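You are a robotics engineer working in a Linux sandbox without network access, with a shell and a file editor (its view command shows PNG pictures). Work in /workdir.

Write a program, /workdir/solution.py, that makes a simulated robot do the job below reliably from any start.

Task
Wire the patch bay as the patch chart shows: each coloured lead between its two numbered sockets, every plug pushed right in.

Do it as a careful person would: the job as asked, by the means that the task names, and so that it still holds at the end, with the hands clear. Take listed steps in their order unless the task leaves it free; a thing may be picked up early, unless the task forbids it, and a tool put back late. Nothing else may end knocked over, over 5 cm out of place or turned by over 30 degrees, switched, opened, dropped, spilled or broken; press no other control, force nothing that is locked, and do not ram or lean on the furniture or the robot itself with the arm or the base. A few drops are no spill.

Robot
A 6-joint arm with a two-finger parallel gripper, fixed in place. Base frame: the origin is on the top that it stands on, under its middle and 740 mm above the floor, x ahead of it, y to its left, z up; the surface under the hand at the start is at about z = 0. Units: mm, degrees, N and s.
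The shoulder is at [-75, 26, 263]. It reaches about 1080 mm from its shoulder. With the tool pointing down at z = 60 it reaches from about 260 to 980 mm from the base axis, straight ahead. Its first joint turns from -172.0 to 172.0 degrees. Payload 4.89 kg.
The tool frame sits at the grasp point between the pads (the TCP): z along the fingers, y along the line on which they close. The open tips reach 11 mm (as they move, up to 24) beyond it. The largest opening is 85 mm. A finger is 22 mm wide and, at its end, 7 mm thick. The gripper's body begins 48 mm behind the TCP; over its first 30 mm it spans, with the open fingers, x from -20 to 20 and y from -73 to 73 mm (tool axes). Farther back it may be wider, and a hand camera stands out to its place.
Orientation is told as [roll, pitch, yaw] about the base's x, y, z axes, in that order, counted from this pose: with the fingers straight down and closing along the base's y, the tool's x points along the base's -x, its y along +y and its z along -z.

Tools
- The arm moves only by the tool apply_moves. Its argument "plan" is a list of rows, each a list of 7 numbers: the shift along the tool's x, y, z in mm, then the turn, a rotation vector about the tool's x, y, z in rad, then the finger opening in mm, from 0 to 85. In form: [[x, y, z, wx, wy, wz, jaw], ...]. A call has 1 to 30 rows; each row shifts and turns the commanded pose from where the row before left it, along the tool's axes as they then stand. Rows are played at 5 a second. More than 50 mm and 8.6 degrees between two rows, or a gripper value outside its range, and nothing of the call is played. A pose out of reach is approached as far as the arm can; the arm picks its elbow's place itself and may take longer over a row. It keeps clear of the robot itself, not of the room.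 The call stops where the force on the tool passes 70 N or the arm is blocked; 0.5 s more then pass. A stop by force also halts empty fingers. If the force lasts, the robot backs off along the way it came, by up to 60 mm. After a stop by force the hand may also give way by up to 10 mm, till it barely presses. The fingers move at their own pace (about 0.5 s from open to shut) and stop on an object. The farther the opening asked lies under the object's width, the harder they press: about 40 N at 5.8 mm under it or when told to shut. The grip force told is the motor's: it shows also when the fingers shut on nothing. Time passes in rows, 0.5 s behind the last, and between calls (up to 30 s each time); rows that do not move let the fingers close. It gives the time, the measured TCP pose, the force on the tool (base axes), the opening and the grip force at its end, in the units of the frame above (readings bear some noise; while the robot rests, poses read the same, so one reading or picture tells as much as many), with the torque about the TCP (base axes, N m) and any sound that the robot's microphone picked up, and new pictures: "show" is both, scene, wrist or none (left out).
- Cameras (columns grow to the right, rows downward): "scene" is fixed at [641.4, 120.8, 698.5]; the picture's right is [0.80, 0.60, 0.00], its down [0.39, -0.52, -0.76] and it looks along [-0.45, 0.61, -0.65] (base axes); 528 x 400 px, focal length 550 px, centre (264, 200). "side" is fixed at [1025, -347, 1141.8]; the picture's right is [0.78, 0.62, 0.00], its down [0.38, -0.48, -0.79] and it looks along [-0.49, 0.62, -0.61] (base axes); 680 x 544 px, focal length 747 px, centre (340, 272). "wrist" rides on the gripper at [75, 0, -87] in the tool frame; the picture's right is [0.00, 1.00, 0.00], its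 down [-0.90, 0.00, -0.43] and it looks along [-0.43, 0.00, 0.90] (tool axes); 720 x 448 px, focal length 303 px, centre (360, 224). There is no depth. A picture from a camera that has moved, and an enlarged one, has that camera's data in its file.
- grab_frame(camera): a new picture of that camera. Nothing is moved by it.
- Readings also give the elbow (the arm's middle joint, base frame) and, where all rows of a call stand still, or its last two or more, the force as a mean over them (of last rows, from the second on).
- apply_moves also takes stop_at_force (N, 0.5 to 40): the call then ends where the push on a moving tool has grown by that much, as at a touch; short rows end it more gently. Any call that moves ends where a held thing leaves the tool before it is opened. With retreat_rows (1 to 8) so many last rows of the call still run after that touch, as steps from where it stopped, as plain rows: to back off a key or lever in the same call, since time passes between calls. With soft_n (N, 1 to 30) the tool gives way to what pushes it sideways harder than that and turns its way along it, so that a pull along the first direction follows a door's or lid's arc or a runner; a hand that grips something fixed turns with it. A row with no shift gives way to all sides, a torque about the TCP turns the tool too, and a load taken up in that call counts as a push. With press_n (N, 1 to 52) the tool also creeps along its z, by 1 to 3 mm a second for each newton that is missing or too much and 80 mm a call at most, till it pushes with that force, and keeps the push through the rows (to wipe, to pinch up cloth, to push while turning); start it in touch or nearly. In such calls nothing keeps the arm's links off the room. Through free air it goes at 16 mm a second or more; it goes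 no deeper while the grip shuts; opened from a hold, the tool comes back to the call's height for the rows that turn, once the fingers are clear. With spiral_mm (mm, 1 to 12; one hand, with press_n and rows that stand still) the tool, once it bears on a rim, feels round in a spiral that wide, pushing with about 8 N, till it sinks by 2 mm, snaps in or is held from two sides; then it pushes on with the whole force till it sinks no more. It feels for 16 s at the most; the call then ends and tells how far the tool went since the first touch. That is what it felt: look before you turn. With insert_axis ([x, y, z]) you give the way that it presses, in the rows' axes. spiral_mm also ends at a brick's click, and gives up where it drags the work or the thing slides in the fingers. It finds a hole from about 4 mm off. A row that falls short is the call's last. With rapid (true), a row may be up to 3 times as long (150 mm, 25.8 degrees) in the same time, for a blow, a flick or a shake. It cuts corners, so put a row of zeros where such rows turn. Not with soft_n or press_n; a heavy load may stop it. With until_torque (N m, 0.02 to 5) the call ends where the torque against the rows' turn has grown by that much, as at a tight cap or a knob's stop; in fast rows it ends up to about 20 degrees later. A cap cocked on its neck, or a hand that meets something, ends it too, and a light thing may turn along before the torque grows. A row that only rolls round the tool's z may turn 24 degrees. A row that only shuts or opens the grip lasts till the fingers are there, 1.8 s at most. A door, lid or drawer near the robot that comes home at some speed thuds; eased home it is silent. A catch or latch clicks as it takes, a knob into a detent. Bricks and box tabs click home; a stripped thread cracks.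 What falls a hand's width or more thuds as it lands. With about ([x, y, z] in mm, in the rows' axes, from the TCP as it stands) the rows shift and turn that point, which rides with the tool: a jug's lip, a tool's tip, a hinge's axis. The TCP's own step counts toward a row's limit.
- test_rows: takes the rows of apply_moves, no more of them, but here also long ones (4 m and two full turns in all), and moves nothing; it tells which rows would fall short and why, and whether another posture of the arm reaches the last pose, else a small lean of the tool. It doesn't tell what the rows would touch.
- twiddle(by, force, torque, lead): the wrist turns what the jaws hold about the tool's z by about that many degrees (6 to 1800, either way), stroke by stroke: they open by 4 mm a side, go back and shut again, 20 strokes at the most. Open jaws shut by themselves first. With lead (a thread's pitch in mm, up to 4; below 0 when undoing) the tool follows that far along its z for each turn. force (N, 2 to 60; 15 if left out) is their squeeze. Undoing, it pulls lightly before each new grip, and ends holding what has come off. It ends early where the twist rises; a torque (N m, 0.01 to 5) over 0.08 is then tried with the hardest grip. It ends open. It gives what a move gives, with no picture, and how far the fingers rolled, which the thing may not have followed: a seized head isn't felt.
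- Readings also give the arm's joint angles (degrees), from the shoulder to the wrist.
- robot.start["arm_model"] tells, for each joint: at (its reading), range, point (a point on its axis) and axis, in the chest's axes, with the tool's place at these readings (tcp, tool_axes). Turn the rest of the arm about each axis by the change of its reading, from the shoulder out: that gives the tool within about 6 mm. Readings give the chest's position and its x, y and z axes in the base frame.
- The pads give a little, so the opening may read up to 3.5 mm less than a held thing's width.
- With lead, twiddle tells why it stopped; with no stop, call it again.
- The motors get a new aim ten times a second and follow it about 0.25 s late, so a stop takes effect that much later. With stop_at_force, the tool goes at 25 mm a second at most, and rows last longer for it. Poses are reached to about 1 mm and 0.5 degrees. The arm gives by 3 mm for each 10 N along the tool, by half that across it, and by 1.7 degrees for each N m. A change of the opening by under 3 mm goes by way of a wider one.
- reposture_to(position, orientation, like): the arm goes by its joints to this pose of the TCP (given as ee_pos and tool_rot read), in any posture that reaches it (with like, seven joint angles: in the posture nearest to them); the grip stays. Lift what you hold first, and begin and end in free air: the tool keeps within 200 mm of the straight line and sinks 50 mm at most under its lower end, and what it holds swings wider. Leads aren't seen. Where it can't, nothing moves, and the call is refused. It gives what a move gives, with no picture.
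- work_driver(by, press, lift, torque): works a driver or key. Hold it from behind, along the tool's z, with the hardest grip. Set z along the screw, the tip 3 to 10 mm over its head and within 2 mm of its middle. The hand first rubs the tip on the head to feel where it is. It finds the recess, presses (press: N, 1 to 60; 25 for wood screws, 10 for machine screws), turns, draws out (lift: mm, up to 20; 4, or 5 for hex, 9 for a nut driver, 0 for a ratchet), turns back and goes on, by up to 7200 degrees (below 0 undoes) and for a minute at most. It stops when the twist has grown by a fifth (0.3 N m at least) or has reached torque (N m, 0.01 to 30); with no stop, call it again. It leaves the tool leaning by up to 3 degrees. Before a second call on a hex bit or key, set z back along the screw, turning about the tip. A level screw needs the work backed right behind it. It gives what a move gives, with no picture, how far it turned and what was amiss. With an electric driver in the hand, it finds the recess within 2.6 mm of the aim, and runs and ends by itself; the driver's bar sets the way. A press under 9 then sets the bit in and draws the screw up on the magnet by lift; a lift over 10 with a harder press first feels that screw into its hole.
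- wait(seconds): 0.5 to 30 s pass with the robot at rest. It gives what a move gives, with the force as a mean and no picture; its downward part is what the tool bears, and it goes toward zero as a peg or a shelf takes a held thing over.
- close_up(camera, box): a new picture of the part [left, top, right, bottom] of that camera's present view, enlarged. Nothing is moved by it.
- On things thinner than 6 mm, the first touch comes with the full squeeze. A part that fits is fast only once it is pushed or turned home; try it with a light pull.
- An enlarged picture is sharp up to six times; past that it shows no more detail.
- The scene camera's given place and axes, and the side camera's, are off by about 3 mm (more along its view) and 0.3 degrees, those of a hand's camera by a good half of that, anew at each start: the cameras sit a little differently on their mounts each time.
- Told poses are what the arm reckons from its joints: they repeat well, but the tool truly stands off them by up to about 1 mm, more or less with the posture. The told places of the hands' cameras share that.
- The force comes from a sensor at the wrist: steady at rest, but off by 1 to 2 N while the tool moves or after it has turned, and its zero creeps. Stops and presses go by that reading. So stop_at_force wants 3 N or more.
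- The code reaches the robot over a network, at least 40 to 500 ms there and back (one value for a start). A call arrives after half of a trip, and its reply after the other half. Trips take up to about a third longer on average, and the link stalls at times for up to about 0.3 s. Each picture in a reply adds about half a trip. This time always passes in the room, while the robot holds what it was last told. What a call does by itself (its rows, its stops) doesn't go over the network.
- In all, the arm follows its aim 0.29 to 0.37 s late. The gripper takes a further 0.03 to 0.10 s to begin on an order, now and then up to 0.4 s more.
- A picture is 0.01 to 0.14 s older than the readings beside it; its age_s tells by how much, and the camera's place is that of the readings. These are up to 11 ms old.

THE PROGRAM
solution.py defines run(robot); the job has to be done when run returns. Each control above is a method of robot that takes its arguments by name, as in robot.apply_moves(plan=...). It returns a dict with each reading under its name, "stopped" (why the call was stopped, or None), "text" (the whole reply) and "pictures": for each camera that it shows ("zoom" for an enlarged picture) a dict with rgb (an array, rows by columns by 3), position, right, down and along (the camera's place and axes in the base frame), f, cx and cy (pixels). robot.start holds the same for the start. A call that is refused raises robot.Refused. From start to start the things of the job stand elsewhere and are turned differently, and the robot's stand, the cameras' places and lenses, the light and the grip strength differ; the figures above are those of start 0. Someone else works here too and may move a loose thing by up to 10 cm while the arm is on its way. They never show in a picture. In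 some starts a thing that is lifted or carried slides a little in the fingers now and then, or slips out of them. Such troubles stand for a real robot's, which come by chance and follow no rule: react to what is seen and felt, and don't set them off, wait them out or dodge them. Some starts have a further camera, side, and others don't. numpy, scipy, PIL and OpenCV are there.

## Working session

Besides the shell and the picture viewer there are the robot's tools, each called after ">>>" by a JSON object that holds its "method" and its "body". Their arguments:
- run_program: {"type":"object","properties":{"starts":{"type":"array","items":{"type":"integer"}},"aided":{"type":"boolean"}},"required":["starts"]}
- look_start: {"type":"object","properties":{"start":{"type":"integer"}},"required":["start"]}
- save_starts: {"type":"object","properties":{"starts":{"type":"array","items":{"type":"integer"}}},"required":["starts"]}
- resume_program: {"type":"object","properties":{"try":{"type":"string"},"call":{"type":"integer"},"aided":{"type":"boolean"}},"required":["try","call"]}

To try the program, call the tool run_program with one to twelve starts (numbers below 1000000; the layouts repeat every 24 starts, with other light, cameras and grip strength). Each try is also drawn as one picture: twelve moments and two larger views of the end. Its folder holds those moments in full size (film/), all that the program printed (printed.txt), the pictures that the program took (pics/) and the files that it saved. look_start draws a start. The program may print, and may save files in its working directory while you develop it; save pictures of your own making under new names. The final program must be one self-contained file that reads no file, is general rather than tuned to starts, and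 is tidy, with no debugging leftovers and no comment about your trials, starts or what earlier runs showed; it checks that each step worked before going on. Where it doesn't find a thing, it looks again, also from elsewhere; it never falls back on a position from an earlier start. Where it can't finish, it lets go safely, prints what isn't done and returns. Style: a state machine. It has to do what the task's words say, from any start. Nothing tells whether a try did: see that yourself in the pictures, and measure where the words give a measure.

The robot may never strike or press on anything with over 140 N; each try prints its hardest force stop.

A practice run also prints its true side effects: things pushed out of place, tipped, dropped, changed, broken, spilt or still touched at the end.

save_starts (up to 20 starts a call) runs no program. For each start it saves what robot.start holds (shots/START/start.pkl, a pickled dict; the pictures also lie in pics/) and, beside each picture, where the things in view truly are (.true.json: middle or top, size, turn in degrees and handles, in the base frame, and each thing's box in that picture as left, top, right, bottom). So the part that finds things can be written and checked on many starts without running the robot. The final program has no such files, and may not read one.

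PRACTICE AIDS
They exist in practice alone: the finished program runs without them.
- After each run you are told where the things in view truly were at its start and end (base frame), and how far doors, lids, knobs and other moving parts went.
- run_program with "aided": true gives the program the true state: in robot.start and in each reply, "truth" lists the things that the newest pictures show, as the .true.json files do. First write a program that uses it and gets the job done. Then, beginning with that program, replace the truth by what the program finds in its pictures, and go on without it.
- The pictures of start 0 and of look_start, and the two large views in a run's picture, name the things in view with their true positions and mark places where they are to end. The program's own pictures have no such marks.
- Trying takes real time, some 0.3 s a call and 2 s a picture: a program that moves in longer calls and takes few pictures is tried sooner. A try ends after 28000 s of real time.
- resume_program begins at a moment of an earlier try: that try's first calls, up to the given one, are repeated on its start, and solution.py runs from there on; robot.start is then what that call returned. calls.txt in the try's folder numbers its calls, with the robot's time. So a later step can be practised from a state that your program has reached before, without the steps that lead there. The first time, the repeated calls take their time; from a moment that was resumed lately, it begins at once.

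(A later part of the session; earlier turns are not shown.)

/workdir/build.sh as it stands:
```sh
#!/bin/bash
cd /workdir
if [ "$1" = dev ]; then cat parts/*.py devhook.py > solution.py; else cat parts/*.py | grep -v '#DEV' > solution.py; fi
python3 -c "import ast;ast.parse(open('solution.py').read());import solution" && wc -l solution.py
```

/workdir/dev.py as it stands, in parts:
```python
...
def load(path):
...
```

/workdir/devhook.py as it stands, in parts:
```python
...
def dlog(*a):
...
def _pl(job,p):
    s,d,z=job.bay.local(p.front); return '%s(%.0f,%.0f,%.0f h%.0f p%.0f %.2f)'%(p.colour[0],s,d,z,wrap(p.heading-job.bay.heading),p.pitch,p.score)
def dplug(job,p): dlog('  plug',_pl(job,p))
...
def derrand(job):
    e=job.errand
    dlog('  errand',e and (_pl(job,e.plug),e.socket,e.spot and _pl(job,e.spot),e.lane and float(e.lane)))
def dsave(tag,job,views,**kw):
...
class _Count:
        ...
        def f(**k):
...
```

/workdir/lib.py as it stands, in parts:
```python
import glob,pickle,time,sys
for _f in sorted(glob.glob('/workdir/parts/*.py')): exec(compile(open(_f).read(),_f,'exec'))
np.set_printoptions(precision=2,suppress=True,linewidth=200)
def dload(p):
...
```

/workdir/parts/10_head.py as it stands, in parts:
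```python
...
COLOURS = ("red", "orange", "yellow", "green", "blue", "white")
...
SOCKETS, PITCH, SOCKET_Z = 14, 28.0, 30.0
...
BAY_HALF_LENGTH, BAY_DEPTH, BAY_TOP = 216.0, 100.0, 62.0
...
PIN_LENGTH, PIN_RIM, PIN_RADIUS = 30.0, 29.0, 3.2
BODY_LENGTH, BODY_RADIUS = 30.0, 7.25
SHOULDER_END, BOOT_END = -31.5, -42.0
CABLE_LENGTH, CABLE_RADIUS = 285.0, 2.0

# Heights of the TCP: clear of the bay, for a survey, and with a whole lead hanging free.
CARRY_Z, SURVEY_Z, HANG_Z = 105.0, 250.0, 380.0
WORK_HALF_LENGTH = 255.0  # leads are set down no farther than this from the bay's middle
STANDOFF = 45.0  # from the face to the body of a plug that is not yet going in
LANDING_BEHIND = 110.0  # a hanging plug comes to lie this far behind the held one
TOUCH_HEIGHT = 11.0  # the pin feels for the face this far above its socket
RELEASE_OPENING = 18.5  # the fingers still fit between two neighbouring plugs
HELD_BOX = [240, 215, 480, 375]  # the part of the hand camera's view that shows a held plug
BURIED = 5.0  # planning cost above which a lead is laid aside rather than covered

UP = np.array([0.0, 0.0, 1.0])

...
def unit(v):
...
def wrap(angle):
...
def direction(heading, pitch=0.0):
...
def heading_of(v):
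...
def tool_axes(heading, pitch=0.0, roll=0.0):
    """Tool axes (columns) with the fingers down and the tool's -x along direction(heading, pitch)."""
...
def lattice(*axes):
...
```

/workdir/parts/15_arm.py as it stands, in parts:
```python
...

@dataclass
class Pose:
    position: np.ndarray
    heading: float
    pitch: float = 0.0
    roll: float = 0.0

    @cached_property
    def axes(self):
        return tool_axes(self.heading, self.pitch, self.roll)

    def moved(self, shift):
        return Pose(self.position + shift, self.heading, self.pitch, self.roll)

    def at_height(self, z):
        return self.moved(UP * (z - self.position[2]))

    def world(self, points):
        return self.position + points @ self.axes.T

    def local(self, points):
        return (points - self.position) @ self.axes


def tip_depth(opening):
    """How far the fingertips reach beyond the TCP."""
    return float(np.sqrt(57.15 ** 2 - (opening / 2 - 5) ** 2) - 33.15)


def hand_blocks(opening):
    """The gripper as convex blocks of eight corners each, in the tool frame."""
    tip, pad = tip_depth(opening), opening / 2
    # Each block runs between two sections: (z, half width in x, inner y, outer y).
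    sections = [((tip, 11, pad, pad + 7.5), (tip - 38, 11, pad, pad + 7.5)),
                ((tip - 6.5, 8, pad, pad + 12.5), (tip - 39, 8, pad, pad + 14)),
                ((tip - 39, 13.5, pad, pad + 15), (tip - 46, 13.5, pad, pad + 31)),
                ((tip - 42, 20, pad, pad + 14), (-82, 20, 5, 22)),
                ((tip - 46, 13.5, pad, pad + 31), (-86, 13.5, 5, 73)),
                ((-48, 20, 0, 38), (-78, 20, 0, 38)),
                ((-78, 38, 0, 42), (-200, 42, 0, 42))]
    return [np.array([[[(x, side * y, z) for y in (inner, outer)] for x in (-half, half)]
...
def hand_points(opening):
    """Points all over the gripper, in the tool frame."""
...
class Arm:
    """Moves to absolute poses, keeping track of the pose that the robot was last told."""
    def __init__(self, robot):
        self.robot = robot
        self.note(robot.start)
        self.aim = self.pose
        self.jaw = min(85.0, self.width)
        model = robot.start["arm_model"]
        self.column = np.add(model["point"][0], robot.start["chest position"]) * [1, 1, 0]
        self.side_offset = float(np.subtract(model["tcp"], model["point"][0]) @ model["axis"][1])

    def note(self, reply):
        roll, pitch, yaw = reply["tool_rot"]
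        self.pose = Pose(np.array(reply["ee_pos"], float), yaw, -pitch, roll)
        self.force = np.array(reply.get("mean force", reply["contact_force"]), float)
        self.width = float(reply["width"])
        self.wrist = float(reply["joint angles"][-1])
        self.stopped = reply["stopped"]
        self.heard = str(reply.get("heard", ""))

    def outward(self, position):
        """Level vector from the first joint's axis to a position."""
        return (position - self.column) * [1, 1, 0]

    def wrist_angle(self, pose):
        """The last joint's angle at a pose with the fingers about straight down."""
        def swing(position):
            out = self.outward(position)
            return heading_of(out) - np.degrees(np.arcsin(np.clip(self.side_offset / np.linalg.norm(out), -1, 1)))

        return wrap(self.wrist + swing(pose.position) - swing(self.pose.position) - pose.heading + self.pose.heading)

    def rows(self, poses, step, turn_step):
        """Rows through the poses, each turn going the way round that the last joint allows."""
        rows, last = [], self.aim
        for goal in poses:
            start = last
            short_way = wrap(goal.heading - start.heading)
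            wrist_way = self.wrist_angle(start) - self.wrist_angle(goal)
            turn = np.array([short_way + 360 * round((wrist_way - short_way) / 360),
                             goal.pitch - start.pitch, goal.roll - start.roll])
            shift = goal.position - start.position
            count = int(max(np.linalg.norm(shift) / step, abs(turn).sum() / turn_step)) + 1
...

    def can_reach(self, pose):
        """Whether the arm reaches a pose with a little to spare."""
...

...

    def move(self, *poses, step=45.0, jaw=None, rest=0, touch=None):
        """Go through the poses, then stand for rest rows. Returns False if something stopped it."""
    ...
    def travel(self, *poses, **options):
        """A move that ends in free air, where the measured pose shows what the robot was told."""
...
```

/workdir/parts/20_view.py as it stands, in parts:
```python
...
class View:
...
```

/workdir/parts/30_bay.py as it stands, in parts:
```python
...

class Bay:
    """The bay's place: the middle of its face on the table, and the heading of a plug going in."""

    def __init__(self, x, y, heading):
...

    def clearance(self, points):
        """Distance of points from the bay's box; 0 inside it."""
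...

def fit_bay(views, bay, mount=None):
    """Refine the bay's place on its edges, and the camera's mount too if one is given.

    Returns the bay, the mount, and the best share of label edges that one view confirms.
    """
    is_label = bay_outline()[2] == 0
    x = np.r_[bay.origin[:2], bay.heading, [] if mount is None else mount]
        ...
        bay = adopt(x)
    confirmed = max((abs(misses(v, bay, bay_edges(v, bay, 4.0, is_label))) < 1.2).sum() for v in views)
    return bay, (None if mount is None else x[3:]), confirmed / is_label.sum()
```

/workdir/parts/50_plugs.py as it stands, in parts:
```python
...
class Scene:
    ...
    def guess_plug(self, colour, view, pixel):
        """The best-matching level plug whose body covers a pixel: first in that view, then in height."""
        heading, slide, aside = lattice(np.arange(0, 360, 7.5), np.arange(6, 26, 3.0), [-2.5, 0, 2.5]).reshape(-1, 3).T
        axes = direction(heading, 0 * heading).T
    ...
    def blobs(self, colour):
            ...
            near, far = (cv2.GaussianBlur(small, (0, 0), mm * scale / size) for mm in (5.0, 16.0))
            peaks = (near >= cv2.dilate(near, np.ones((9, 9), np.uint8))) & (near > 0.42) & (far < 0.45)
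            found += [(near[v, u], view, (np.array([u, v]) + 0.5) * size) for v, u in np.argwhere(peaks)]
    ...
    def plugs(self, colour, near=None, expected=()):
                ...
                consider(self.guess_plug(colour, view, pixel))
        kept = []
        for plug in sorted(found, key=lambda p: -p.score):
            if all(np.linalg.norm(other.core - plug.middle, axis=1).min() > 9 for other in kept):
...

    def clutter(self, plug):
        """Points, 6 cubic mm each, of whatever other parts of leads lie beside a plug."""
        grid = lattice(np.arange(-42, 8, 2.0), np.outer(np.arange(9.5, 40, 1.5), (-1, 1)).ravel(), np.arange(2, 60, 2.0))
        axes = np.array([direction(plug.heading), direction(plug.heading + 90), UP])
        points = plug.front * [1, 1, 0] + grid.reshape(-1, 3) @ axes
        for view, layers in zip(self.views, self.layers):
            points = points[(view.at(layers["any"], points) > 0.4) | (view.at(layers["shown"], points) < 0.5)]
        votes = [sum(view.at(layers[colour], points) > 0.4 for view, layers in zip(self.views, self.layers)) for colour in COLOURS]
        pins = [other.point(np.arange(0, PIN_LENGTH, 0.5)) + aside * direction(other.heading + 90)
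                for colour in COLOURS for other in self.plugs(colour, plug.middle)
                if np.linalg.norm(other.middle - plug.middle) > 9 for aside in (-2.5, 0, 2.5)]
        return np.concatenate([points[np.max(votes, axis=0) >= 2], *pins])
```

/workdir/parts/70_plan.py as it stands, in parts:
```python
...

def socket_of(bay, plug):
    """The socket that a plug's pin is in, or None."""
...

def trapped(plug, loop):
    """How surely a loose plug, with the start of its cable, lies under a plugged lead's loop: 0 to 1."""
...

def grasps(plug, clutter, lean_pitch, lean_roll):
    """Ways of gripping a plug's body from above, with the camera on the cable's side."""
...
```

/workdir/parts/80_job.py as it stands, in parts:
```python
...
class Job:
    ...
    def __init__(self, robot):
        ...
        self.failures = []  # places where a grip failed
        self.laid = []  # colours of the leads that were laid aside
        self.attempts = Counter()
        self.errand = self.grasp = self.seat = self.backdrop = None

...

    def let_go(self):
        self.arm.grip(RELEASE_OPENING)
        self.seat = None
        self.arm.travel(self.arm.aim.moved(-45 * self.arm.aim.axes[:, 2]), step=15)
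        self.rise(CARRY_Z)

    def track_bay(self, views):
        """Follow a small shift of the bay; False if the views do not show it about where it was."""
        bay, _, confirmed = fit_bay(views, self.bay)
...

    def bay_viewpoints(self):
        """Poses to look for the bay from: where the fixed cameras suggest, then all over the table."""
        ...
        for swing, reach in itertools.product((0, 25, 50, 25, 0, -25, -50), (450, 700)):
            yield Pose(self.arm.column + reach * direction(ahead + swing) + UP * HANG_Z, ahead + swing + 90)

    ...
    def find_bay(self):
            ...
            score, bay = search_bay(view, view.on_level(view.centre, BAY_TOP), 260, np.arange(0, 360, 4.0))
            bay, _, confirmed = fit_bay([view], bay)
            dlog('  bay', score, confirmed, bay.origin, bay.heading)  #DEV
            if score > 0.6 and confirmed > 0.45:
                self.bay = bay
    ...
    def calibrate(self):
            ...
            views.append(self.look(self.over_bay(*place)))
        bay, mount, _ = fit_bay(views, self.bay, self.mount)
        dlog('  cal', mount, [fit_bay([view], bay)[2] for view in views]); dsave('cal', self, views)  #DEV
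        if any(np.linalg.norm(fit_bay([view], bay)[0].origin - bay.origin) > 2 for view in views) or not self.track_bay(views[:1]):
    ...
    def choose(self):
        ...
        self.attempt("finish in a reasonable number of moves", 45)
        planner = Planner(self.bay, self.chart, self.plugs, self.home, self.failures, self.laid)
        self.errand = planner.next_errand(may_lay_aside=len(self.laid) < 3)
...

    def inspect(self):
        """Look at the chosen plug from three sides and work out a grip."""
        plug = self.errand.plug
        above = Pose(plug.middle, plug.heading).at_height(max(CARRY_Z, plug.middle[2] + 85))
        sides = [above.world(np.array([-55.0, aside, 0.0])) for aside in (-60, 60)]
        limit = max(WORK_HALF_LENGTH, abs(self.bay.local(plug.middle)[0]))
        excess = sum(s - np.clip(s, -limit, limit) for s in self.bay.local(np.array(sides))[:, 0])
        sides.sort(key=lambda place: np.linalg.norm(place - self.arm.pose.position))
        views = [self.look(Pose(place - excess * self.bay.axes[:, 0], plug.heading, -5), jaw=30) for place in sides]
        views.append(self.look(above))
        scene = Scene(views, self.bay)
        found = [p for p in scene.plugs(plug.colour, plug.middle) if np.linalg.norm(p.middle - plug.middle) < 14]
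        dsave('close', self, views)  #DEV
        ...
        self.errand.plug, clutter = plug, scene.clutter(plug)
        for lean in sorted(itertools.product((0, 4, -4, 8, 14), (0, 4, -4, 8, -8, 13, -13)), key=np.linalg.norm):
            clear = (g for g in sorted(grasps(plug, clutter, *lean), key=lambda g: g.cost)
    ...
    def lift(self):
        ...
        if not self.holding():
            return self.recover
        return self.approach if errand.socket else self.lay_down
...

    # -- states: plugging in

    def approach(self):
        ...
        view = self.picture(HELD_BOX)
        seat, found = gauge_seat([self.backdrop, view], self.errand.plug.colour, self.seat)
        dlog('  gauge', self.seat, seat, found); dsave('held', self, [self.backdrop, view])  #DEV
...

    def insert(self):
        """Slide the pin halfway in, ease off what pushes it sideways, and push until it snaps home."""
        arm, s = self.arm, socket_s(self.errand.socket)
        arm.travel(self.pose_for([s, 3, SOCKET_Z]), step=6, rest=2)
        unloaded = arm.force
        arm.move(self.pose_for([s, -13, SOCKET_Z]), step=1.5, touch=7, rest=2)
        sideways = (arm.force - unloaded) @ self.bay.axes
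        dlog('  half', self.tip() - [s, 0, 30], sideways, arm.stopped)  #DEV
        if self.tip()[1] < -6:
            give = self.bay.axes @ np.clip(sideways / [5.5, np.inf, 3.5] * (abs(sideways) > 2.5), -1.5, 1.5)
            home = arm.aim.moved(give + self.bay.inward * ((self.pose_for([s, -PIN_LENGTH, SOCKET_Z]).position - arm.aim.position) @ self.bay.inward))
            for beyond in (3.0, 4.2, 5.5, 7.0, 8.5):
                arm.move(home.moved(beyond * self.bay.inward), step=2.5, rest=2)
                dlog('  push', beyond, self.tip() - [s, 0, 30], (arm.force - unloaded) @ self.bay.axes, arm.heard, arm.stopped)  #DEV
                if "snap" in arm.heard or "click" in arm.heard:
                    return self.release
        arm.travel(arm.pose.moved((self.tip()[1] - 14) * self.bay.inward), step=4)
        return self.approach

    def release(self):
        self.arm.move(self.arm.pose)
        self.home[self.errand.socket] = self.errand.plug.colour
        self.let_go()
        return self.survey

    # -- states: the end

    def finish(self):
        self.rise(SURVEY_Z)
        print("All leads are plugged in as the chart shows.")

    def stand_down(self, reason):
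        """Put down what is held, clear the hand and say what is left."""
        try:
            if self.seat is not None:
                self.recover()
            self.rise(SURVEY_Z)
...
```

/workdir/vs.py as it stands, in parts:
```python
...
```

View /workdir/tmp/a.png

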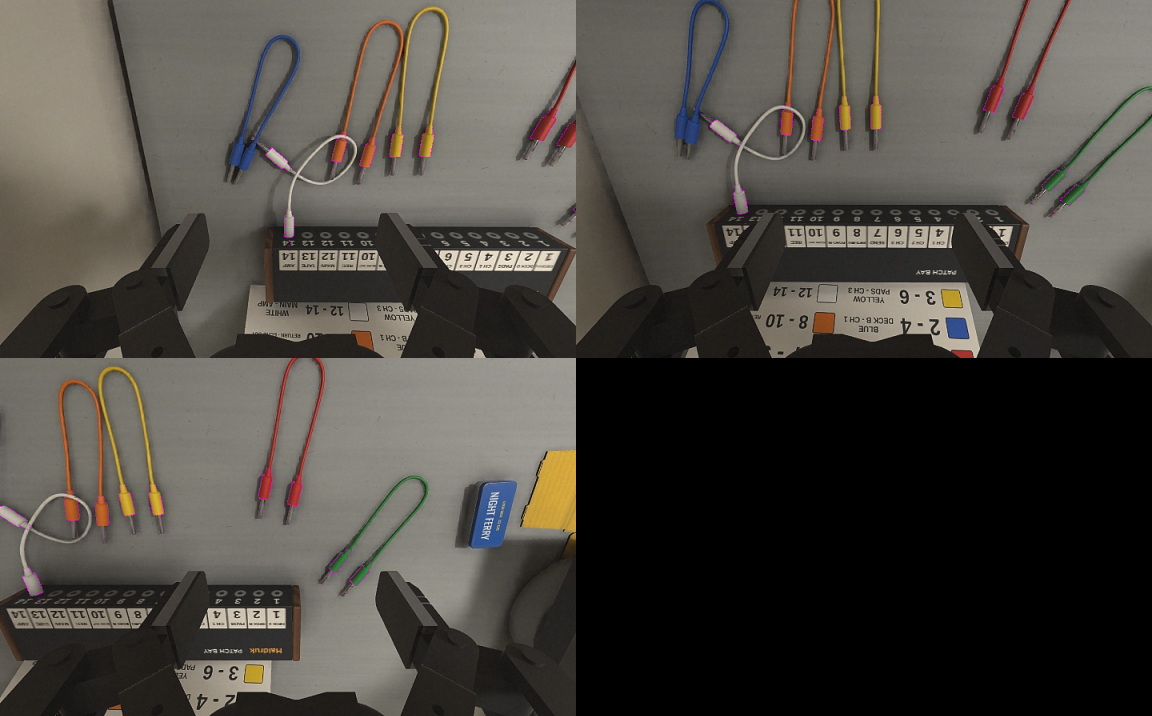

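```bash
cd /workdir && cp -r parts tmp/parts_v1 && cat > ed.py <<'E'
def sub(f,a,b,n=1):
    p='/workdir/parts/'+f+'.py' if '/' not in f and not f.endswith('.py') else f
    s=open(p).read()
    assert s.count(a)>=1,(f,a)
    assert n==0 or s.count(a)==n,(f,a,s.count(a))
    open(p,'w').write(s.replace(a,b))
def cut(f,a,b,new):
    "replace from the start of a up to (not including) b"
    p='/workdir/parts/'+f+'.py';s=open(p).read()
    assert s.count(a)==1,(f,a,s.count(a))
    i=s.index(a);j=s.index(b,i+1) if b else len(s)
    open(p,'w').write(s[:i]+new+s[j:])
E
python3 - <<'E'
from ed import *
cut('10_head','# Heights of the TCP','UP = np','''# Heights of the TCP: clear of the bay, for a survey, and with a whole lead hanging free.
CARRY_Z, SURVEY_Z, HANG_Z = 105.0, 250.0, 410.0
HANGING_OFFSET = (12.0, 78.0)  # the free plug of a hanging lead: aside of the TCP, and behind it
WORK_HALF_LENGTH = 265.0  # leads are set down no farther than this from the bay's middle
NEAR_LIMIT = 340.0  # closer to its column, the arm may be in its own way
TOUCH_HEIGHT = 11.0  # the pin feels for the face this far above its socket
RELEASE_OPENING = 18.5  # the fingers still fit between two neighbouring plugs
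HELD_BOX = [215, 208, 505, 388]  # the part of the hand camera's view that shows a held plug
HARD = 3.5  # planning cost above which a plug is rather shifted to a better place first

''')
sub('15_arm','''    def world(self, points):
        return self.position''','''    def leaned(self, toward, angle):
        """The pose with the fingers tipped toward a level direction."""
        tip = Rotation.from_rotvec(angle * np.cross(toward, UP), degrees=True)
        roll, pitch, heading = (tip * Rotation.from_matrix(self.axes * [-1, 1, -1])).as_euler("xyz", degrees=True)
        return Pose(self.position, heading, -pitch, roll)

    def world(self, points):
        return self.position''')
cut('15_arm','''        model = robot.start["arm_model"]''','    def note(','''        model = robot.start["arm_model"]
        joints, axes, tcp = (np.array(model[key], float) for key in ("point", "axis", "tcp"))
        self.shoulder = joints[0] + robot.start["chest position"]
        self.side_offset = (tcp - joints[0]) @ axes[1]
        self.length = np.linalg.norm(np.cross(np.diff(joints[2:5], axis=0), axes[1]), axis=1).sum()
        self.wrist_link = abs((tcp - joints[5]) @ axes[5])
        self.hand_length = (tcp - joints[5]) @ axes[6]

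''')
sub('15_arm','''        self.robot = robot
        self.note''','''        self.robot = robot
        self.heard = ""
        self.note''')
sub('15_arm','self.heard = str(reply.get("heard", ""))','self.heard += str(reply.get("heard") or "")')
cut('15_arm','    def outward(','    def rows(','''    def outward(self, position):
        """Level vector from the first joint's axis to a position."""
        return (position - self.shoulder) * [1, 1, 0]

    def swing(self, position):
        """The heading of the arm's plane, with the wrist at a position."""
        out = self.outward(position)
        return heading_of(out) - np.degrees(np.arcsin(np.clip(self.side_offset / np.linalg.norm(out), -1, 1)))

    def wrist_angle(self, pose):
        """The last joint's angle at a pose with the fingers about straight down."""
        return wrap(self.wrist + self.swing(pose.position) - self.swing(self.pose.position) - pose.heading + self.pose.heading)

    def slack(self, pose):
        """How much farther than for this pose the arm could stretch."""
        fingers = pose.axes[:, 2]
        wrist = pose.position - self.hand_length * fingers
        ahead = direction(self.swing(wrist))
        span = wrist - self.wrist_link * unit(np.cross(np.cross(ahead, UP), fingers)) - self.shoulder
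        return self.length - np.hypot(span @ ahead, span[2])

''')
cut('15_arm','    def can_reach(','    def move(','''    def too_near(self, pose):
        out = self.outward(pose.position)
        if np.linalg.norm(out) > NEAR_LIMIT:
            return False
        return "would fall short" in self.robot.test_rows(plan=self.rows([pose.moved(-6 * unit(out))], 400.0, 90.0))

    def can_reach(self, pose):
        return self.slack(pose) > 9 and not self.too_near(pose)

    def within_reach(self, pose):
        """The pose, leaned and then shifted as far as the arm needs to get there."""
        out = unit(self.outward(pose.position))
        for tries in range(60):
            if self.slack(pose) < 15:
                pose = pose.leaned(out, 2.5) if tries < 10 else pose.moved(-10 * out)
            elif self.too_near(pose):
                pose = pose.moved(25 * out)
            else:
                break
        return pose

''')
sub('30_bay','''class Bay:
    """The bay's place: the middle of its face on the table, and the heading of a plug going in."""
''','''class Frame:
    """Axes on the table: s to the right of a heading, d against it, z up."""
''')
sub('30_bay','''    def clearance(self, points):''','''
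class Bay(Frame):
    """The bay's place: the middle of its face on the table, and the heading of a plug going in."""

    def before(self, number):
        return Frame(*self.world([socket_s(number), 0, 0])[:2], self.heading)

    def clearance(self, points):''')
sub('30_bay','''def fit_bay(views, bay, mount=None):
    """Refine the bay's place on its edges, and the camera's mount too if one is given.

    Returns the bay, the mount, and the best share of label edges that one view confirms.
    """
''','''def confirmed(views, bay):
    """The share of label edges that show where they should; 0 if more do with the bay one socket along."""
    is_label = bay_outline()[2] == 0
    counts = []
    for shift in (0, -PITCH, PITCH):
        place, edges = Bay(*bay.world([shift, 0, 0])[:2], bay.heading), set()
        for view in views:
            points, pixels, normals = bay_edges(view, place, 4.0, is_label)
            miss = ((view.project(place.world(points)) - pixels) * normals).sum(1)
            edges.update(map(tuple, points[abs(miss) < 1.2]))
        counts.append(len(edges))
    return counts[0] / is_label.sum() * (max(counts) < counts[0] + 4)


def fit_bay(views, bay, mount=None):
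    """Refine the bay's place on its edges, and the camera's mount too if one is given; returns both."""
''')
cut('30_bay','    confirmed = max((abs',None,'''    return bay, x[3:]


''')
sub('50_plugs','np.arange(6, 26, 3.0), [-2.5, 0, 2.5])','np.arange(6, 26, 3.0), np.linspace(-7.5, 7.5, 7))')
sub('50_plugs','''        kept = []
        for plug in sorted(found''','''        for plug, side in itertools.product(found[:2], (-1, 1)):  # two plugs that touch make one patch
            view = max(self.views, key=lambda view: unit(plug.middle - view.position) @ view.axes[:, 2])
            beside = plug.middle + side * 2.2 * BODY_RADIUS * direction(plug.heading + 90)
            if view.at(self.layers[self.views.index(view)][colour], beside) > 0.5:
                consider(self.guess_plug(colour, view, view.project(beside)))
        kept = []
        for plug in sorted(found''')
sub('50_plugs','''        grid = lattice(np.arange(-42, 8, 2.0), np.outer(np.arange(9.5, 40, 1.5), (-1, 1)).ravel(), np.arange(2, 60, 2.0))
        axes = np.array([direction(plug.heading), direction(plug.heading + 90), UP])
        points = plug.front * [1, 1, 0] + grid.reshape(-1, 3) @ axes
''','''        grid = lattice(np.arange(-66, 40, 2.0), np.arange(-36, 37, 1.5), np.arange(2, 60, 2.0)).reshape(-1, 3)
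        girth = np.max([plug_radius(grid[:, 0] + slip) for slip in (-4, 0, 4)], axis=0)
        axes = np.array([direction(plug.heading), direction(plug.heading + 90), UP])
        points = plug.front * [1, 1, 0] + grid[abs(grid[:, 1]) > girth + 2.2] @ axes
''')

cut('70_plan','@dataclass\nclass Errand','def socket_of','''@dataclass
class Throw:
    """A way of lowering a hanging lead that lays its free plug down on one side.

    Places are counted from where the held plug is to end: toward that side, back, and up.
    """
    route: tuple  # of the TCP, from where the free plug meets the table
    landing: tuple  # the free plug's place on the table, and how far it is turned outward
    scatter: float

    def poses(self, frame, side):
        route = [(*self.route[0][:2], HANG_Z), *self.route, (0, 62, 110)]
        return [Pose(frame.world([side * aside, d, z]), frame.heading) for aside, d, z in route]

    def landed(self, frame, side):
        aside, d, turn = self.landing
        return Plug("", frame.world([side * aside, d, BODY_RADIUS]), frame.heading - side * turn, 0.0)

    def track(self, frame, side):
        """Where on the table the free plug slides and comes to lie."""
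        aside, d = np.add(self.route[0][:2], HANGING_OFFSET)
        plug = self.landed(frame, side)
        slide = np.linspace(frame.world([side * aside, d, 0]), plug.point(PIN_LENGTH), 4)
        return np.concatenate([slide, plug.point(np.arange(15, BOOT_END, -15.0))])[:, :2]


THROWS = (Throw(((30, 0, 330), (0, 120, 150)), (60, 28, 8), 20),
          Throw(((100, 0, 330), (50, 120, 150)), (120, 82, 44), 10),
          Throw(((140, 62, 330),), (153, 120, 63), 10),
          Throw(((100, 100, 330),), (152, 159, 77), 10),
          Throw(((100, 125, 330), (0, 120, 150)), (130, 195, 88), 14))


@dataclass
class Errand:
    """One plug to move: into a socket, or, without one, by a shift along the table."""
    plug: Plug
    socket: int = None
    throw: Throw = None  # None if the lead's other plug is plugged in
    side: int = 0
    shift: np.ndarray = None


def seated_plug(bay, colour, number):
    return Plug(colour, bay.world([socket_s(number), 0, SOCKET_Z]), bay.heading, 0.0)


''')
cut('70_plan','def trapped(','@dataclass\nclass Grasp','''def depth_in(loop, points):
    """How far points lie inside a loop, seen from above; negative outside."""
    outline = loop.astype(np.float32)
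    return np.array([cv2.pointPolygonTest(outline, (float(p[0]), float(p[1])), True) for p in points])


def trapped(plug, loop):
    """How surely a loose plug, with the start of its cable, lies under a plugged lead's loop: 0 to 1."""
    depth = depth_in(loop, plug.point(np.array([-6.0, -29, -60, -90]))) + [22, 22, 4, 0]
    return float(ramp(depth.max(), -6, 12))


def crowding(plug, path, spread):
    """How much of another lead lies about a plug's body; 1 is about one cable right through it."""
    gaps = cdist(plug.core[:, :2], path).min(0)
    return float(np.exp(-0.5 * (gaps / spread) ** 2).sum() * 6 / (24 + 2.5 * spread))


@dataclass
class Plan:
    """The order of wiring that promises the least trouble.

    A wired lead's loop stands out over the table, so it should neither cover a plug that
    has yet to be picked up nor be where a later lead's free plug is laid down.
    """
    arm: Arm
    bay: Bay
    chart: dict
    plugs: dict
    home: dict
    failures: list

    def __post_init__(self):
        self.loose = {c: [p for p in self.plugs[c] if self.home.get(socket_of(self.bay, p)) != c] for c in COLOURS}
        self.paths = {c: lead_path(self.plugs[c]) for c in COLOURS if self.plugs[c]}
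        self.loops = {c: lead_path([seated_plug(self.bay, c, n) for n in self.chart[c]]) for c in COLOURS}
        errands = {c: list(self.errands(c)) for c in COLOURS}
        self.ways = {c: [(errand, *self.troubles(errand)) for errand in errands[c]] for c in COLOURS if errands[c]}
        self.steps = self.best_order()
        self.cost = self.total(self.steps)

    def errands(self, colour):
        """The ways of plugging in one more end of a lead."""
        taken = {socket_of(self.bay, p): p for plugs in self.loose.values() for p in plugs}
        vacant = [n for n in self.chart[colour] if n not in self.home]
        begun = [Errand(taken[n], n) for n in vacant if n in taken and taken[n].colour == colour]
        yield from begun
        for plug, number in itertools.product([] if begun else self.loose[colour], set(vacant) - set(taken)):
            others = [p for p in self.loose[colour] if p is not plug]
            side = np.sign(np.mean(self.chart[colour]) - number)
            if len(vacant) == 1 or any(socket_of(self.bay, p) for p in others):
                yield Errand(plug, number)
            elif all(side == self.side_of(p, plug) for p in others):
                yield from (Errand(plug, number, throw, side) for throw in THROWS)

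    @staticmethod
    def side_of(other, plug):
        return 1 if (other.point(-80.0) - plug.middle) @ direction(plug.heading - 90) > 0 else -1

    def awkwardness(self, plug):
        """The trouble in picking a plug up, apart from other leads."""
        pose = Pose(plug.middle + 17 * UP, plug.heading)
        turn = wrap(plug.heading - self.bay.heading)
        wrist = self.arm.wrist_angle(Pose(pose.position, self.bay.heading)) - turn
        return (2 * ramp(-self.bay.clearance(plug.middle), -35, -15)
                + 3 * ramp(-self.arm.slack(pose), -30, 45)
                + 3 * ramp(NEAR_LIMIT - np.linalg.norm(self.arm.outward(plug.middle)), 0, 90)
                + 3 * ramp(abs(wrist), 155, 175)
                + (HARD + 1) * sum(np.linalg.norm(place - plug.middle) < 12 for place in self.failures))

    def out_of_bounds(self, plug):
        s, d, _ = self.bay.local(plug.middle)
        return ramp(abs(s), WORK_HALF_LENGTH - 25, WORK_HALF_LENGTH + 10) + ramp(d, 200, 230)

    def troubles(self, errand):
        """An errand's own cost, and what each other lead adds while it is still loose and once it is wired."""
        plug, throw = errand.plug, errand.throw
        others = [c for c in self.paths if c != plug.colour]
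        if socket_of(self.bay, plug):
            return 0.0, {c: (2 * HARD, 0.0) for c in others}
        own = self.awkwardness(plug)
        loose = {c: 1.5 * crowding(plug, self.paths[c], 12) + (0 if throw else 2 * HARD) for c in others}
        wired = {c: sum((6 if p is plug else 1) * trapped(p, self.loops[c]) for p in self.loose[plug.colour]) for c in others}
        if throw:
            frame = self.bay.before(errand.socket)
            landed, track = throw.landed(frame, errand.side), throw.track(frame, errand.side)
            own += 1.5 * self.awkwardness(landed) + 6 * self.out_of_bounds(landed) + 0.03 * throw.scatter
            for c in others:
                struck = sum(ramp(throw.scatter - cdist(track, p.core[:, :2]).min(), -22, -5) for p in self.loose[c])
                loose[c] += 0.5 * crowding(landed, self.paths[c], 8 + throw.scatter) + 0.6 * struck
                wired[c] += 3 * ramp(throw.scatter + depth_in(self.loops[c], track).max(), -20, 10)
        return own, {c: (loose[c], wired[c]) for c in others}

    @staticmethod
    def total(steps):
        return sum(cost * 0.97 ** k for k, (cost, _) in enumerate(steps))

    def best_order(self):
        """(cost, first errand) for each lead still to be wired, in the cheapest order."""
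        @lru_cache(None)
        def order(waiting):
            options = []
            for colour in waiting:
                ways = [(own + sum(costs[c not in waiting] for c, costs in added.items()), errand)
                        for errand, own, added in self.ways[colour]]
                options.append([min(ways, key=lambda way: way[0])] + order(tuple(c for c in waiting if c != colour)))
            return min(options, key=self.total, default=[])

        return order(tuple(self.ways))

    def shifts(self, colour):
        """(cost of all that is left, errand) for each short shift of a loose plug of a lead."""
        for plug, s, d in itertools.product(self.loose[colour], (-55, -35, -20, 0, 20, 35, 55), (0, 35)):
            shift = self.bay.axes @ [s, d, BODY_RADIUS - plug.middle[2]]
            moved = replace(plug, front=plug.front + shift)
            others = [p for p in self.plugs[colour] if p is not plug]
            if (socket_of(self.bay, plug) or not (s or d) or self.bay.clearance(moved.point(PIN_LENGTH)) < 3
                    or any(np.linalg.norm(moved.middle - p.middle) < min(np.linalg.norm(plug.middle - p.middle), 90)
                           or self.side_of(p, moved) != self.side_of(p, plug) for p in others)):
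                continue
            effort = 0.3 * self.awkwardness(plug) + 6 * self.out_of_bounds(moved) + 0.01 * np.hypot(s, 2 * d)
            for c in set(self.paths) - {colour}:
                if c in self.ways:
                    effort += sum(crowding(p, self.paths[c], 14) for p in (plug, moved))
                else:
                    effort += 1.5 * trapped(plug, self.loops[c])
            yield replace(self, plugs={**self.plugs, colour: [moved, *others]}).cost + 1 + effort, Errand(plug, shift=shift)

    def next_errand(self, may_shift):
        if not self.steps:
            return None
        first = self.steps[0]
        options = [(self.cost, first[1])]
        cost, worst = max(self.steps, key=lambda step: step[0]) if first[1].throw else first
        if may_shift and cost > HARD:
            options += self.shifts(worst.plug.colour)
        return min(options, key=lambda option: option[0])[1]


''')
E
```

```text
(no output)
```

```bash
cd /workdir && python3 - <<'E'
from ed import *
cut('50_plugs','    def clutter(',None,'''    def clutter(self, plug):
        """Points, 6 cubic mm each, of whatever other parts of leads lie beside a plug or over it."""
        grid = lattice(np.arange(-66, 40, 2.0), np.arange(-36, 37, 1.5), np.arange(2, 60, 2.0)).reshape(-1, 3)
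        foot, axes = plug.front * [1, 1, 0], np.array([direction(plug.heading), direction(plug.heading + 90), UP])
        for view, layers in zip(self.views, self.layers):
            points = foot + grid @ axes
            grid = grid[(view.at(layers["any"], points) > 0.4) | (view.at(layers["shown"], points) < 0.5)]
        points = foot + grid @ axes
        beside = abs(grid[:, 1]) > 2.2 + np.max([plug_radius(grid[:, 0] + slip) for slip in (-4, 0, 4)], axis=0)
        solid = np.zeros(len(points), bool)
        for colour in COLOURS:
            votes = sum(view.at(layers[colour], points) > 0.4 for view, layers in zip(self.views, self.layers))
            solid |= np.where(beside, votes >= 2, (votes == len(self.views)) & (colour != plug.colour))
        pins = [other.point(np.arange(0, PIN_LENGTH, 0.5)) + aside * direction(other.heading + 90)
                for colour in COLOURS for other in self.plugs(colour, plug.middle)
                if np.linalg.norm(other.middle - plug.middle) > 9 for aside in (-2.5, 0, 2.5)]
        return np.concatenate([points[solid], *pins])


''')
cut('70_plan','def grasps(',None,'''def grasps(plug, holds, clutter, lean_pitch, lean_roll):
    """Ways of gripping a plug from above, with the camera on the cable's side."""
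    axes = tool_axes(plug.heading, plug.pitch + lean_pitch, lean_roll)
    for (back, radius), play in itertools.product(holds, (2.25, 3.75, 5.25, 7.75)):
        opening = 2 * (radius + play)
        tips = np.concatenate(hand_blocks(opening)[:2]).reshape(-1, 3) @ axes.T
        for depth, aside in itertools.product((6.5, 3.2), np.linspace(1.5 - play, play - 1.5, 5)):
            position = plug.point(-back) - axes @ [0, aside, tip_depth(2 * radius) - depth]
            raised = max(0.0, 0.7 - (position + tips)[:, 2].min()) / -axes[2, 2]
            pose = Pose(position - raised * axes[:, 2], plug.heading, plug.pitch + lean_pitch, lean_roll)
            cost = (in_the_way(pose.local(clutter), opening) + 0.02 * abs(back - 17.5) + 0.12 * (6.5 - depth + raised)
                    + 0.08 * max(0.0, 4.5 - play + abs(aside)) + 0.006 * play)
            if depth - raised > 1.5:
                yield Grasp(cost, pose, opening, np.r_[pose.local(plug.front) * [1, 0, 1], -lean_pitch])


''')
sub('10_head','''CABLE_LENGTH, CABLE_RADIUS = 285.0, 2.0
''','''CABLE_LENGTH, CABLE_RADIUS = 285.0, 2.0
# Where the fingers may take it: how far behind the body's front, and its radius there.
BODY_HOLDS = tuple((back, BODY_RADIUS) for back in (14.5, 17.5, 21.0, 25.0))
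ANY_HOLDS = (*BODY_HOLDS, (-16.0, PIN_RADIUS), (2.0, BODY_RADIUS), (33.0, BODY_RADIUS), (45.0, 4.3))
''')
J='80_job'
sub(J,'''        self.laid = []  # colours of the leads that were laid aside
''','')
sub(J,'self.errand = self.grasp = self.seat = self.backdrop = None','self.errand = self.grasp = self.seat = self.backdrop = self.unloaded = None')
cut(J,'    def track_bay(','    def bay_viewpoints','''    def carry(self, *poses, touch=None):
        """Take the held plug through the poses; False if it is lost or held back on the way."""
        poses = [self.arm.within_reach(pose) for pose in poses]
        return self.arm.travel(*poses, step=22, rest=2, touch=touch) and self.holding()

    def hang(self, touch=None):
        """Raise the held plug until its whole lead hangs free."""
        s = np.clip(self.bay.local(self.arm.pose.position)[0], -BAY_HALF_LENGTH, BAY_HALF_LENGTH)
        return self.carry(self.over_bay(s, 90, HANG_Z), touch=touch)

    def lower(self, throw, frame, side):
        """Lower a hanging lead so that its free plug is laid down on top of whatever lies there."""
        above, *route = throw.poses(frame, side)
        return self.carry(above) and self.carry(*route)

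    def track_bay(self, views):
        """Follow a small shift of the bay; False if the views do not show it about where it was."""
        bay, _ = fit_bay(views, self.bay)
        found = confirmed(views, bay) > 0.5
        dlog('  track', confirmed(views, bay), self.bay.local(bay.origin), wrap(bay.heading - self.bay.heading))  #DEV
        if found:
            self.bay = bay
        return found

''')
sub(J,'self.arm.column + reach * direction(ahead + swing) + UP * HANG_Z, ahead + swing + 90)','self.arm.shoulder + reach * direction(ahead + swing), ahead + swing + 90).at_height(HANG_Z)')
sub(J,'''            bay, _, confirmed = fit_bay([view], bay)
            dlog('  bay', score, confirmed, bay.origin, bay.heading)  #DEV
            if score > 0.6 and confirmed > 0.45:''','''            bay, _ = fit_bay([view], bay)
            dlog('  bay', score, confirmed([view], bay), bay.origin, bay.heading)  #DEV
            if score > 0.6 and confirmed([view], bay) > 0.45:''')
sub(J,'bay, mount, _ = fit_bay(views, self.bay, self.mount)','bay, mount = fit_bay(views, self.bay, self.mount)')
sub(J,'[fit_bay([view], bay)[2] for view in views]','[confirmed([view], bay) for view in views]')
cut(J,'        planner = Planner(','        derrand','''        plan = Plan(self.arm, self.bay, self.chart, self.plugs, self.home, self.failures)
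        self.errand = plan.next_errand(may_shift=self.attempts["shift a plug"] < 10)
        dlog('  plan', ' '.join('%s%.1f' % (e.plug.colour[0], c) for c, e in plan.steps))  #DEV
''')
cut(J,'    def inspect(','        found = [p for p in scene.plugs','''    def inspect(self):
        """Look at the chosen plug from three sides and work out a grip."""
        plug = self.errand.plug
        above = Pose(plug.middle, plug.heading).at_height(max(CARRY_Z, plug.middle[2] + 85))
        sides = [above.world(np.array([-65.0, aside, 0.0])) for aside in (-60, 60)]
        limit = max(WORK_HALF_LENGTH - 10, abs(self.bay.local(plug.middle)[0]))
        excess = sum(s - np.clip(s, -limit, limit) for s in self.bay.local(np.array(sides))[:, 0])
        sides.sort(key=lambda place: np.linalg.norm(place - self.arm.pose.position))
        views = [self.look(Pose(place - excess * self.bay.axes[:, 0], plug.heading, -5), jaw=30) for place in sides]
        views.append(self.look(above.moved(22 * direction(plug.heading))))
        scene = Scene(views, self.bay)
''')
cut(J,'        for lean in sorted(','    # -- states: plugging in','''        holds = BODY_HOLDS if self.errand.socket else ANY_HOLDS
        for lean in sorted(itertools.product((0, 4, -4, 8, 14), (0, 4, -4, 8, -8, 12, -12, 16, -16)), key=np.linalg.norm):
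            clear = (g for g in sorted(grasps(plug, holds, clutter, *lean), key=lambda g: g.cost)
                     if self.bay.clearance(g.pose.world(hand_points(g.opening))).min() > 2)
            self.grasp = next(clear, None)
            if self.grasp and self.arm.can_reach(self.grasp.pose):
                dlog('  grasp', lean, 'cost', self.grasp.cost, 'open', self.grasp.opening, self.grasp.seat, len(clutter))  #DEV
                put_off = any(np.linalg.norm(place - plug.middle) < 12 for place in self.failures)
                if self.grasp.cost < HARD or put_off or not self.errand.socket:
                    return self.take
                break
        self.failures.append(plug.middle)
        return self.choose

    def take(self):
        arm, pose, errand = self.arm, self.grasp.pose, self.errand
        back = -pose.axes[:, 2]
        arm.travel(arm.within_reach(pose.moved(65 * back)), jaw=self.grasp.opening)
        arm.move(pose.moved(22 * back), step=15, rest=2)
        self.unloaded = arm.force
        arm.move(pose, step=2.5, touch=6)
        short = (arm.pose.position - pose.position) @ back
        dlog('  down short', short, arm.stopped, arm.force)  #DEV
        if self.grasp.seat[2] + short < tip_depth(2 * BODY_RADIUS) - 1:
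            arm.grip(0)
            dlog('  width', arm.width)  #DEV
            if not errand.socket and arm.width > 4.5:
                return self.shift
            if self.holding():
                self.seat = self.grasp.seat + [0, 0, short, 0]
                return self.push if socket_of(self.bay, errand.plug) == errand.socket else self.lift
        self.failures.append(errand.plug.middle)
        self.let_go()
        return self.survey

    def shift(self):
        """Slide the plug to where it will be easier to pick up."""
        self.attempts["shift a plug"] += 1
        arm = self.arm
        start, end = arm.aim.moved(5 * UP), arm.within_reach(arm.aim.moved(self.errand.shift))
        if arm.move(start, end.at_height(start.position[2]), step=5, touch=6):
            arm.move(end.moved(0.5 * UP), step=2.5, touch=4)
        self.let_go()
        return self.survey

    def lift(self):
        """Draw the pin out from under whatever lies on it, and lift the plug; a loose lead comes along whole."""
        arm, errand = self.arm, self.errand
        drawn = arm.aim.moved(-(PIN_LENGTH + 5) * direction(errand.plug.heading))
        if socket_of(self.bay, errand.plug):
            arm.move(drawn.moved(-10 * errand.plug.axis), step=4)
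        if not self.carry(drawn.moved(12 * UP), drawn.moved(40 * UP), touch=8):
            return self.release
        if not self.carry(drawn.at_height(CARRY_Z + 15)):
            return self.put_back
        if errand.throw:
            loops = [lead_path(self.plugs[c]) for c in set(self.home.values()) if self.plugs[c]]
            snagged = any(trapped(plug, loop) for plug in self.plugs[errand.plug.colour] for loop in loops)
            if not (self.hang(touch=8 if snagged else None) and self.lower(errand.throw, self.bay.before(errand.socket), errand.side)):
                return self.put_back
        return self.approach

    def put_back(self):
        """The plug is gone or sits badly: lay whatever is left in the fingers back where it came from."""
        dlog('  !!! put back', self.arm.width, self.arm.stopped)  #DEV
        arm, plug, place = self.arm, self.errand.plug, self.grasp.pose
        if arm.width > 2:
            self.rise(CARRY_Z)
            route = [place.at_height(CARRY_Z), place.moved(30 * UP)]
            if self.errand.throw and np.linalg.norm((arm.pose.position - place.position)[:2]) > 100:
                route[:0] = [arm.pose.at_height(HANG_Z), *THROWS[0].poses(Frame(*plug.front[:2], plug.heading), self.errand.side)]
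            arm.travel(*map(arm.within_reach, route), step=22)
            arm.move(place.moved(2 * UP), step=3, touch=4)
        return self.release

''')
sub(J,'self.recover()','self.put_back()\n                self.let_go()')
sub(J,'self.recover','self.put_back',0)
sub(J,'gauge_seat([self.backdrop, view],','gauge_seat(self.backdrop, view,',2)
cut(J,'    def insert(','    # -- states: the end','''    def insert(self):
        """Slide the pin halfway in, and ease off what pushes it sideways."""
        arm, s = self.arm, socket_s(self.errand.socket)
        arm.travel(self.pose_for([s, 3, SOCKET_Z]), step=6, rest=2)
        self.unloaded = arm.force
        arm.move(self.pose_for([s, -13, SOCKET_Z]), step=1.5, touch=7, rest=2)
        sideways = (arm.force - self.unloaded) @ self.bay.axes
        dlog('  half', self.tip() - [s, 0, 30], sideways, arm.stopped)  #DEV
        if self.tip()[1] > -6:
            backed_off = arm.travel(arm.pose.moved((self.tip()[1] - 14) * self.bay.inward), step=4, touch=9)
            return self.approach if backed_off else self.release
        give = np.clip(sideways / [5.5, np.inf, 3.5] * (abs(sideways) > 2.5), -1.5, 1.5)
        if give.any():
            arm.move(arm.aim.moved(self.bay.axes @ give))
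        return self.push

    def push(self):
        """Push on, a little harder each time, until the plug is heard to snap home."""
        arm, number = self.arm, self.errand.socket
        seated = self.pose_for([socket_s(number), -PIN_LENGTH, SOCKET_Z])
        home = arm.aim.moved(self.bay.inward * ((seated.position - arm.aim.position) @ self.bay.inward))
        arm.heard = ""
        for beyond in (3.0, 4.2, 5.5, 7.0):
            arm.move(home.moved(beyond * self.bay.inward), step=2.5, rest=2)
            dlog('  push', beyond, self.tip() - [socket_s(number), 0, 30], (arm.force - self.unloaded) @ self.bay.axes, arm.heard, arm.stopped)  #DEV
            if "snap" in arm.heard or "click" in arm.heard:
                self.home[number] = self.errand.plug.colour
                break
        arm.move(arm.pose)
        return self.release

    def release(self):
        self.let_go()
        return self.survey

''')
cut(J,'    def let_go(','    def carry(','''    def let_go(self):
        arm = self.arm
        arm.grip(max(RELEASE_OPENING, arm.width + 4))
        self.seat = None
        arm.travel(arm.aim.moved(-45 * arm.aim.axes[:, 2]), step=15)
        self.rise(CARRY_Z)

''')
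sub('devhook.py',"e.socket,e.spot and _pl(job,e.spot),e.lane and float(e.lane)))","e.socket,None if e.shift is None else 'shift%s'%(e.shift@job.bay.axes).round(),e.throw and 'T%d%s'%(THROWS.index(e.throw),_pl(job,replace(e.throw.landed(job.bay.before(e.socket),e.side),colour='>')))))")
sub('devhook.py',"return '%s(%.0f,%.0f,%.0f h%.0f p%.0f %.2f)'%(p.colour[0],s,d,z,wrap(p.heading-job.bay.heading),p.pitch,p.score)","return '%s(%.0f,%.0f%s h%.0f%s%s)'%(p.colour[0],s,d,',%.0f'%z*(abs(z-7)>2.5).item(),wrap(p.heading-job.bay.heading),' p%.0f'%p.pitch*int(abs(p.pitch)>3),' %.2f'%p.score*int(0<p.score<.75))")
E
./build.sh dev && cat > tp.py <<'E'
from lib import *
import json
class R:
    def __init__(s,st): s.start=st
    def test_rows(s,**k): return {}
CH={'red': [1, 5], 'orange': [8, 10], 'yellow': [3, 6], 'green': [7, 9], 'blue': [2, 4], 'white': [12, 14]}
for f in sorted(glob.glob('runs/0*/d00[2-4]_survey.pkl')):
    n=int(f.split('start')[1].split('/')[0])
    if '010' in f and 'd002' not in f: continue
    d=dload(f);arm=Arm(R(pickle.load(open(f'shots/{n}/start.pkl','rb'))))
    b=d['bay'];S=Scene(d['views'],b);P={c:S.plugs(c) for c in COLOURS}
    t=time.time();pl=Plan(arm,b,CH,P,{},[]);e=pl.next_errand(True)
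    print(n,'conf %.2f'%confirmed(d['views'],b),' '.join('%s%.0f'%(c[0],np.mean([b.local(p.middle)[0] for p in P[c]]))+'?'*(2-len(P[c])) for c in COLOURS),'|',' '.join('%s%d/T%d:%.1f'%(e.plug.colour[0],e.socket,THROWS.index(e.throw),c) for c,e in pl.steps),'' if e.socket else (e.plug.colour,(e.shift@b.axes).round()),'%.1fs'%(time.time()-t))
print(arm.length,arm.wrist_link,arm.hand_length,arm.side_offset,arm.slack(Pose(np.array([980,0,60.]),90)))
E
python3 tp.py; python3 vs.py runs/009_start0/d008_survey.pkl
```

```text
1563 solution.py
1 conf 1.00 r-176 o131 y42 g-275 b266 w-46 | y6/T1:0.4 o10/T0:0.6 w14/T0:1.9 r5/T1:0.3 b2/T4:2.7 g7/T4:2.2  0.1s
10 conf 1.00 r-154 o147 y39 g-273 b239 w-53 | r5/T0:0.6 y3/T3:0.3 b2/T3:0.5 o8/T2:0.3 w14/T0:7.2 g7/T4:4.9 ('white', array([20.,  0., -0.])) 1.7s
15 conf 1.00 r-155 o114 y40 g-311 b234 w-65 | w14/T0:0.6 r1/T1:0.3 y3/T1:0.3 b2/T3:0.3 o8/T0:1.5 g7/T4:5.2  1.8s
4 conf 1.00 r-148 o59 y43 g-315 b235 w-49 | w12/T0:0.6 r1/T1:0.3 y3/T3:0.4 b2/T3:0.3 o8/T0:0.6 g7/T4:5.2  1.8s
0 conf 1.00 r-187 o90 y9 g-294 b237 w-78 | w12/T0:0.7 r1/T1:0.3 y3/T1:0.3 b2/T3:0.9 o8/T0:1.2 g7/T4:2.2  0.1s
2 conf 0.96 r-184 o155 y48 g-309 b277 w-77 | w14/T1:0.9 r1/T1:0.3 y3/T1:0.3 b2/T3:0.3 g7/T0:3.6 o8/T4:9.3 ('orange', array([55.,  0.,  0.])) 2.3s
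3 conf 1.00 r-84 o184 y96 g-189 b318 w25 | r1/T1:0.3 y3/T1:0.5 w14/T1:0.3 b2/T3:2.2 o10/T0:3.9 g7/T4:3.9 ('orange', array([20., -0.,  1.])) 1.7s
0 conf 1.00 r-187 o90 y9 g-295 b236 w-78 | w12/T0:0.7 r1/T1:0.3 y3/T1:0.3 b2/T3:0.9 o8/T0:1.2 g7/T4:2.2  0.1s
11 conf 1.00 r-92 o179 y83 g-292 b302 w0 | r5/T1:0.3 y3/T1:0.4 o8/T1:0.3 w12/T0:1.6 b2/T4:2.3 g7/T4:2.2  0.1s
13 conf 1.00 r-195 o138 y40 g-325 b270 w-84 | w14/T1:0.8 r1/T1:0.3 y3/T1:0.3 b2/T3:1.1 g7/T0:1.4 o8/T4:8.8 ('orange', array([55., -0.,  0.])) 1.6s
17 conf 1.00 r-133 o151 y64 g-248 b302 w-34 | r1/T1:0.4 y3/T4:0.8 o8/T1:0.3 w14/T0:1.6 b2/T4:2.0 g7/T4:2.2  0.1s
2 conf 0.98 r-184 o155 y48 g-308 b277 w-77 | w14/T1:0.9 r1/T1:0.3 y3/T1:0.3 b2/T3:0.3 g7/T0:3.6 o8/T4:9.3 ('orange', array([55., -0.,  0.])) 1.6s
8 conf 1.00 r-190 o131 y-7 g-300 b249 w-72 | o8/T1:0.3 w12/T0:0.6 y3/T0:1.6 r1/T4:0.9 b2/T4:0.4 g7/T4:4.4  2.3s
816.9401124060214 99.97961999999995 242.01879 133.98436999999998 5.698070216169413
r(-164,141,6 h-13 p-0 1.00) r(-204,132,7 h-14 p2 1.00) o(72,102,6 h-10 p-0 0.99) o(113,110,6 h-11 p-1 0.94) y(30,117,6 h1 p-1 1.00) y(-12,118,6 h1 p-1 0.99) g(-269,27,7 h-34 p1 0.79) g(-304,4,6 h-33 p-1 0.79) w(211,124,7 h-132 p-1 0.91) w(182,1,30 h-0 p-1 0.85)
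```

```bash
cd /workdir && python3 - <<'E'
from lib import *
d=dload('runs/009_start0/d008_survey.pkl');b=d['bay'];S=Scene(d['views'],b)
for v,L in zip(S.views,S.layers):
    scale=v.focal/(v.position[2]-10);size=max(1,scale/.8)
    small=cv2.resize(L['blue'],None,fx=1/size,fy=1/size,interpolation=cv2.INTER_AREA)
    near,far=(cv2.GaussianBlur(small,(0,0),mm*scale/size) for mm in (5.,16.))
    u=(v.project(b.world([250,115,7]))/size).astype(int);print(near[u[1]-9:u[1]+9,u[0]-9:u[0]+9].max(),far[u[1]-9:u[1]+9,u[0]-9:u[0]+9].max())
for n in ((1,5),(3,6),(7,9)):
    p=lead_path([seated_plug(b,'red',k) for k in n]);q=b.local(np.c_[p,0*p[:,0]]);print(n,q.min(0),q.max(0))
E
```

```text
0.9918865 0.48973197
0.99825865 0.56097823
0.0 0.0020594478
(1, 5) [-182.  -30.    0.] [-70.  160.7   0. ]
(3, 6) [-126.  -30.    0.] [-42.   166.95   0.  ]
(7, 9) [-14. -30.   0.] [ 42.   179.44   0.  ]
```

```bash
cd /workdir && python3 - <<'E'
from ed import *
sub('50_plugs','(far < 0.45)','(far < 0.64)')
sub('70_plan','3 * ramp(throw.scatter + depth_in(self.loops[c], track).max(), -20, 10)','3 * ramp(throw.scatter + depth_in(self.loops[c], track).max(), -15, 25)')
E
python3 vs.py runs/009_start0/d008_survey.pkl; ./build.sh dev
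```

```text
r(-204,131,7 h-14 p1 1.00) r(-164,141,6 h-13 p-0 1.00) o(72,102,6 h-10 p-0 0.99) o(113,110,6 h-11 p-1 0.94) y(30,117,6 h1 p-1 1.00) y(-12,118,6 h1 p-1 0.99) g(-269,27,7 h-34 p1 0.79) g(-304,4,6 h-33 p-1 0.79) b(250,99,6 h-28 p-5 0.76) b(262,105,5 h-20 p-2 0.76) w(211,124,7 h-132 p-1 0.91) w(182,1,30 h-0 p-1 0.85)
1563 solution.py
```

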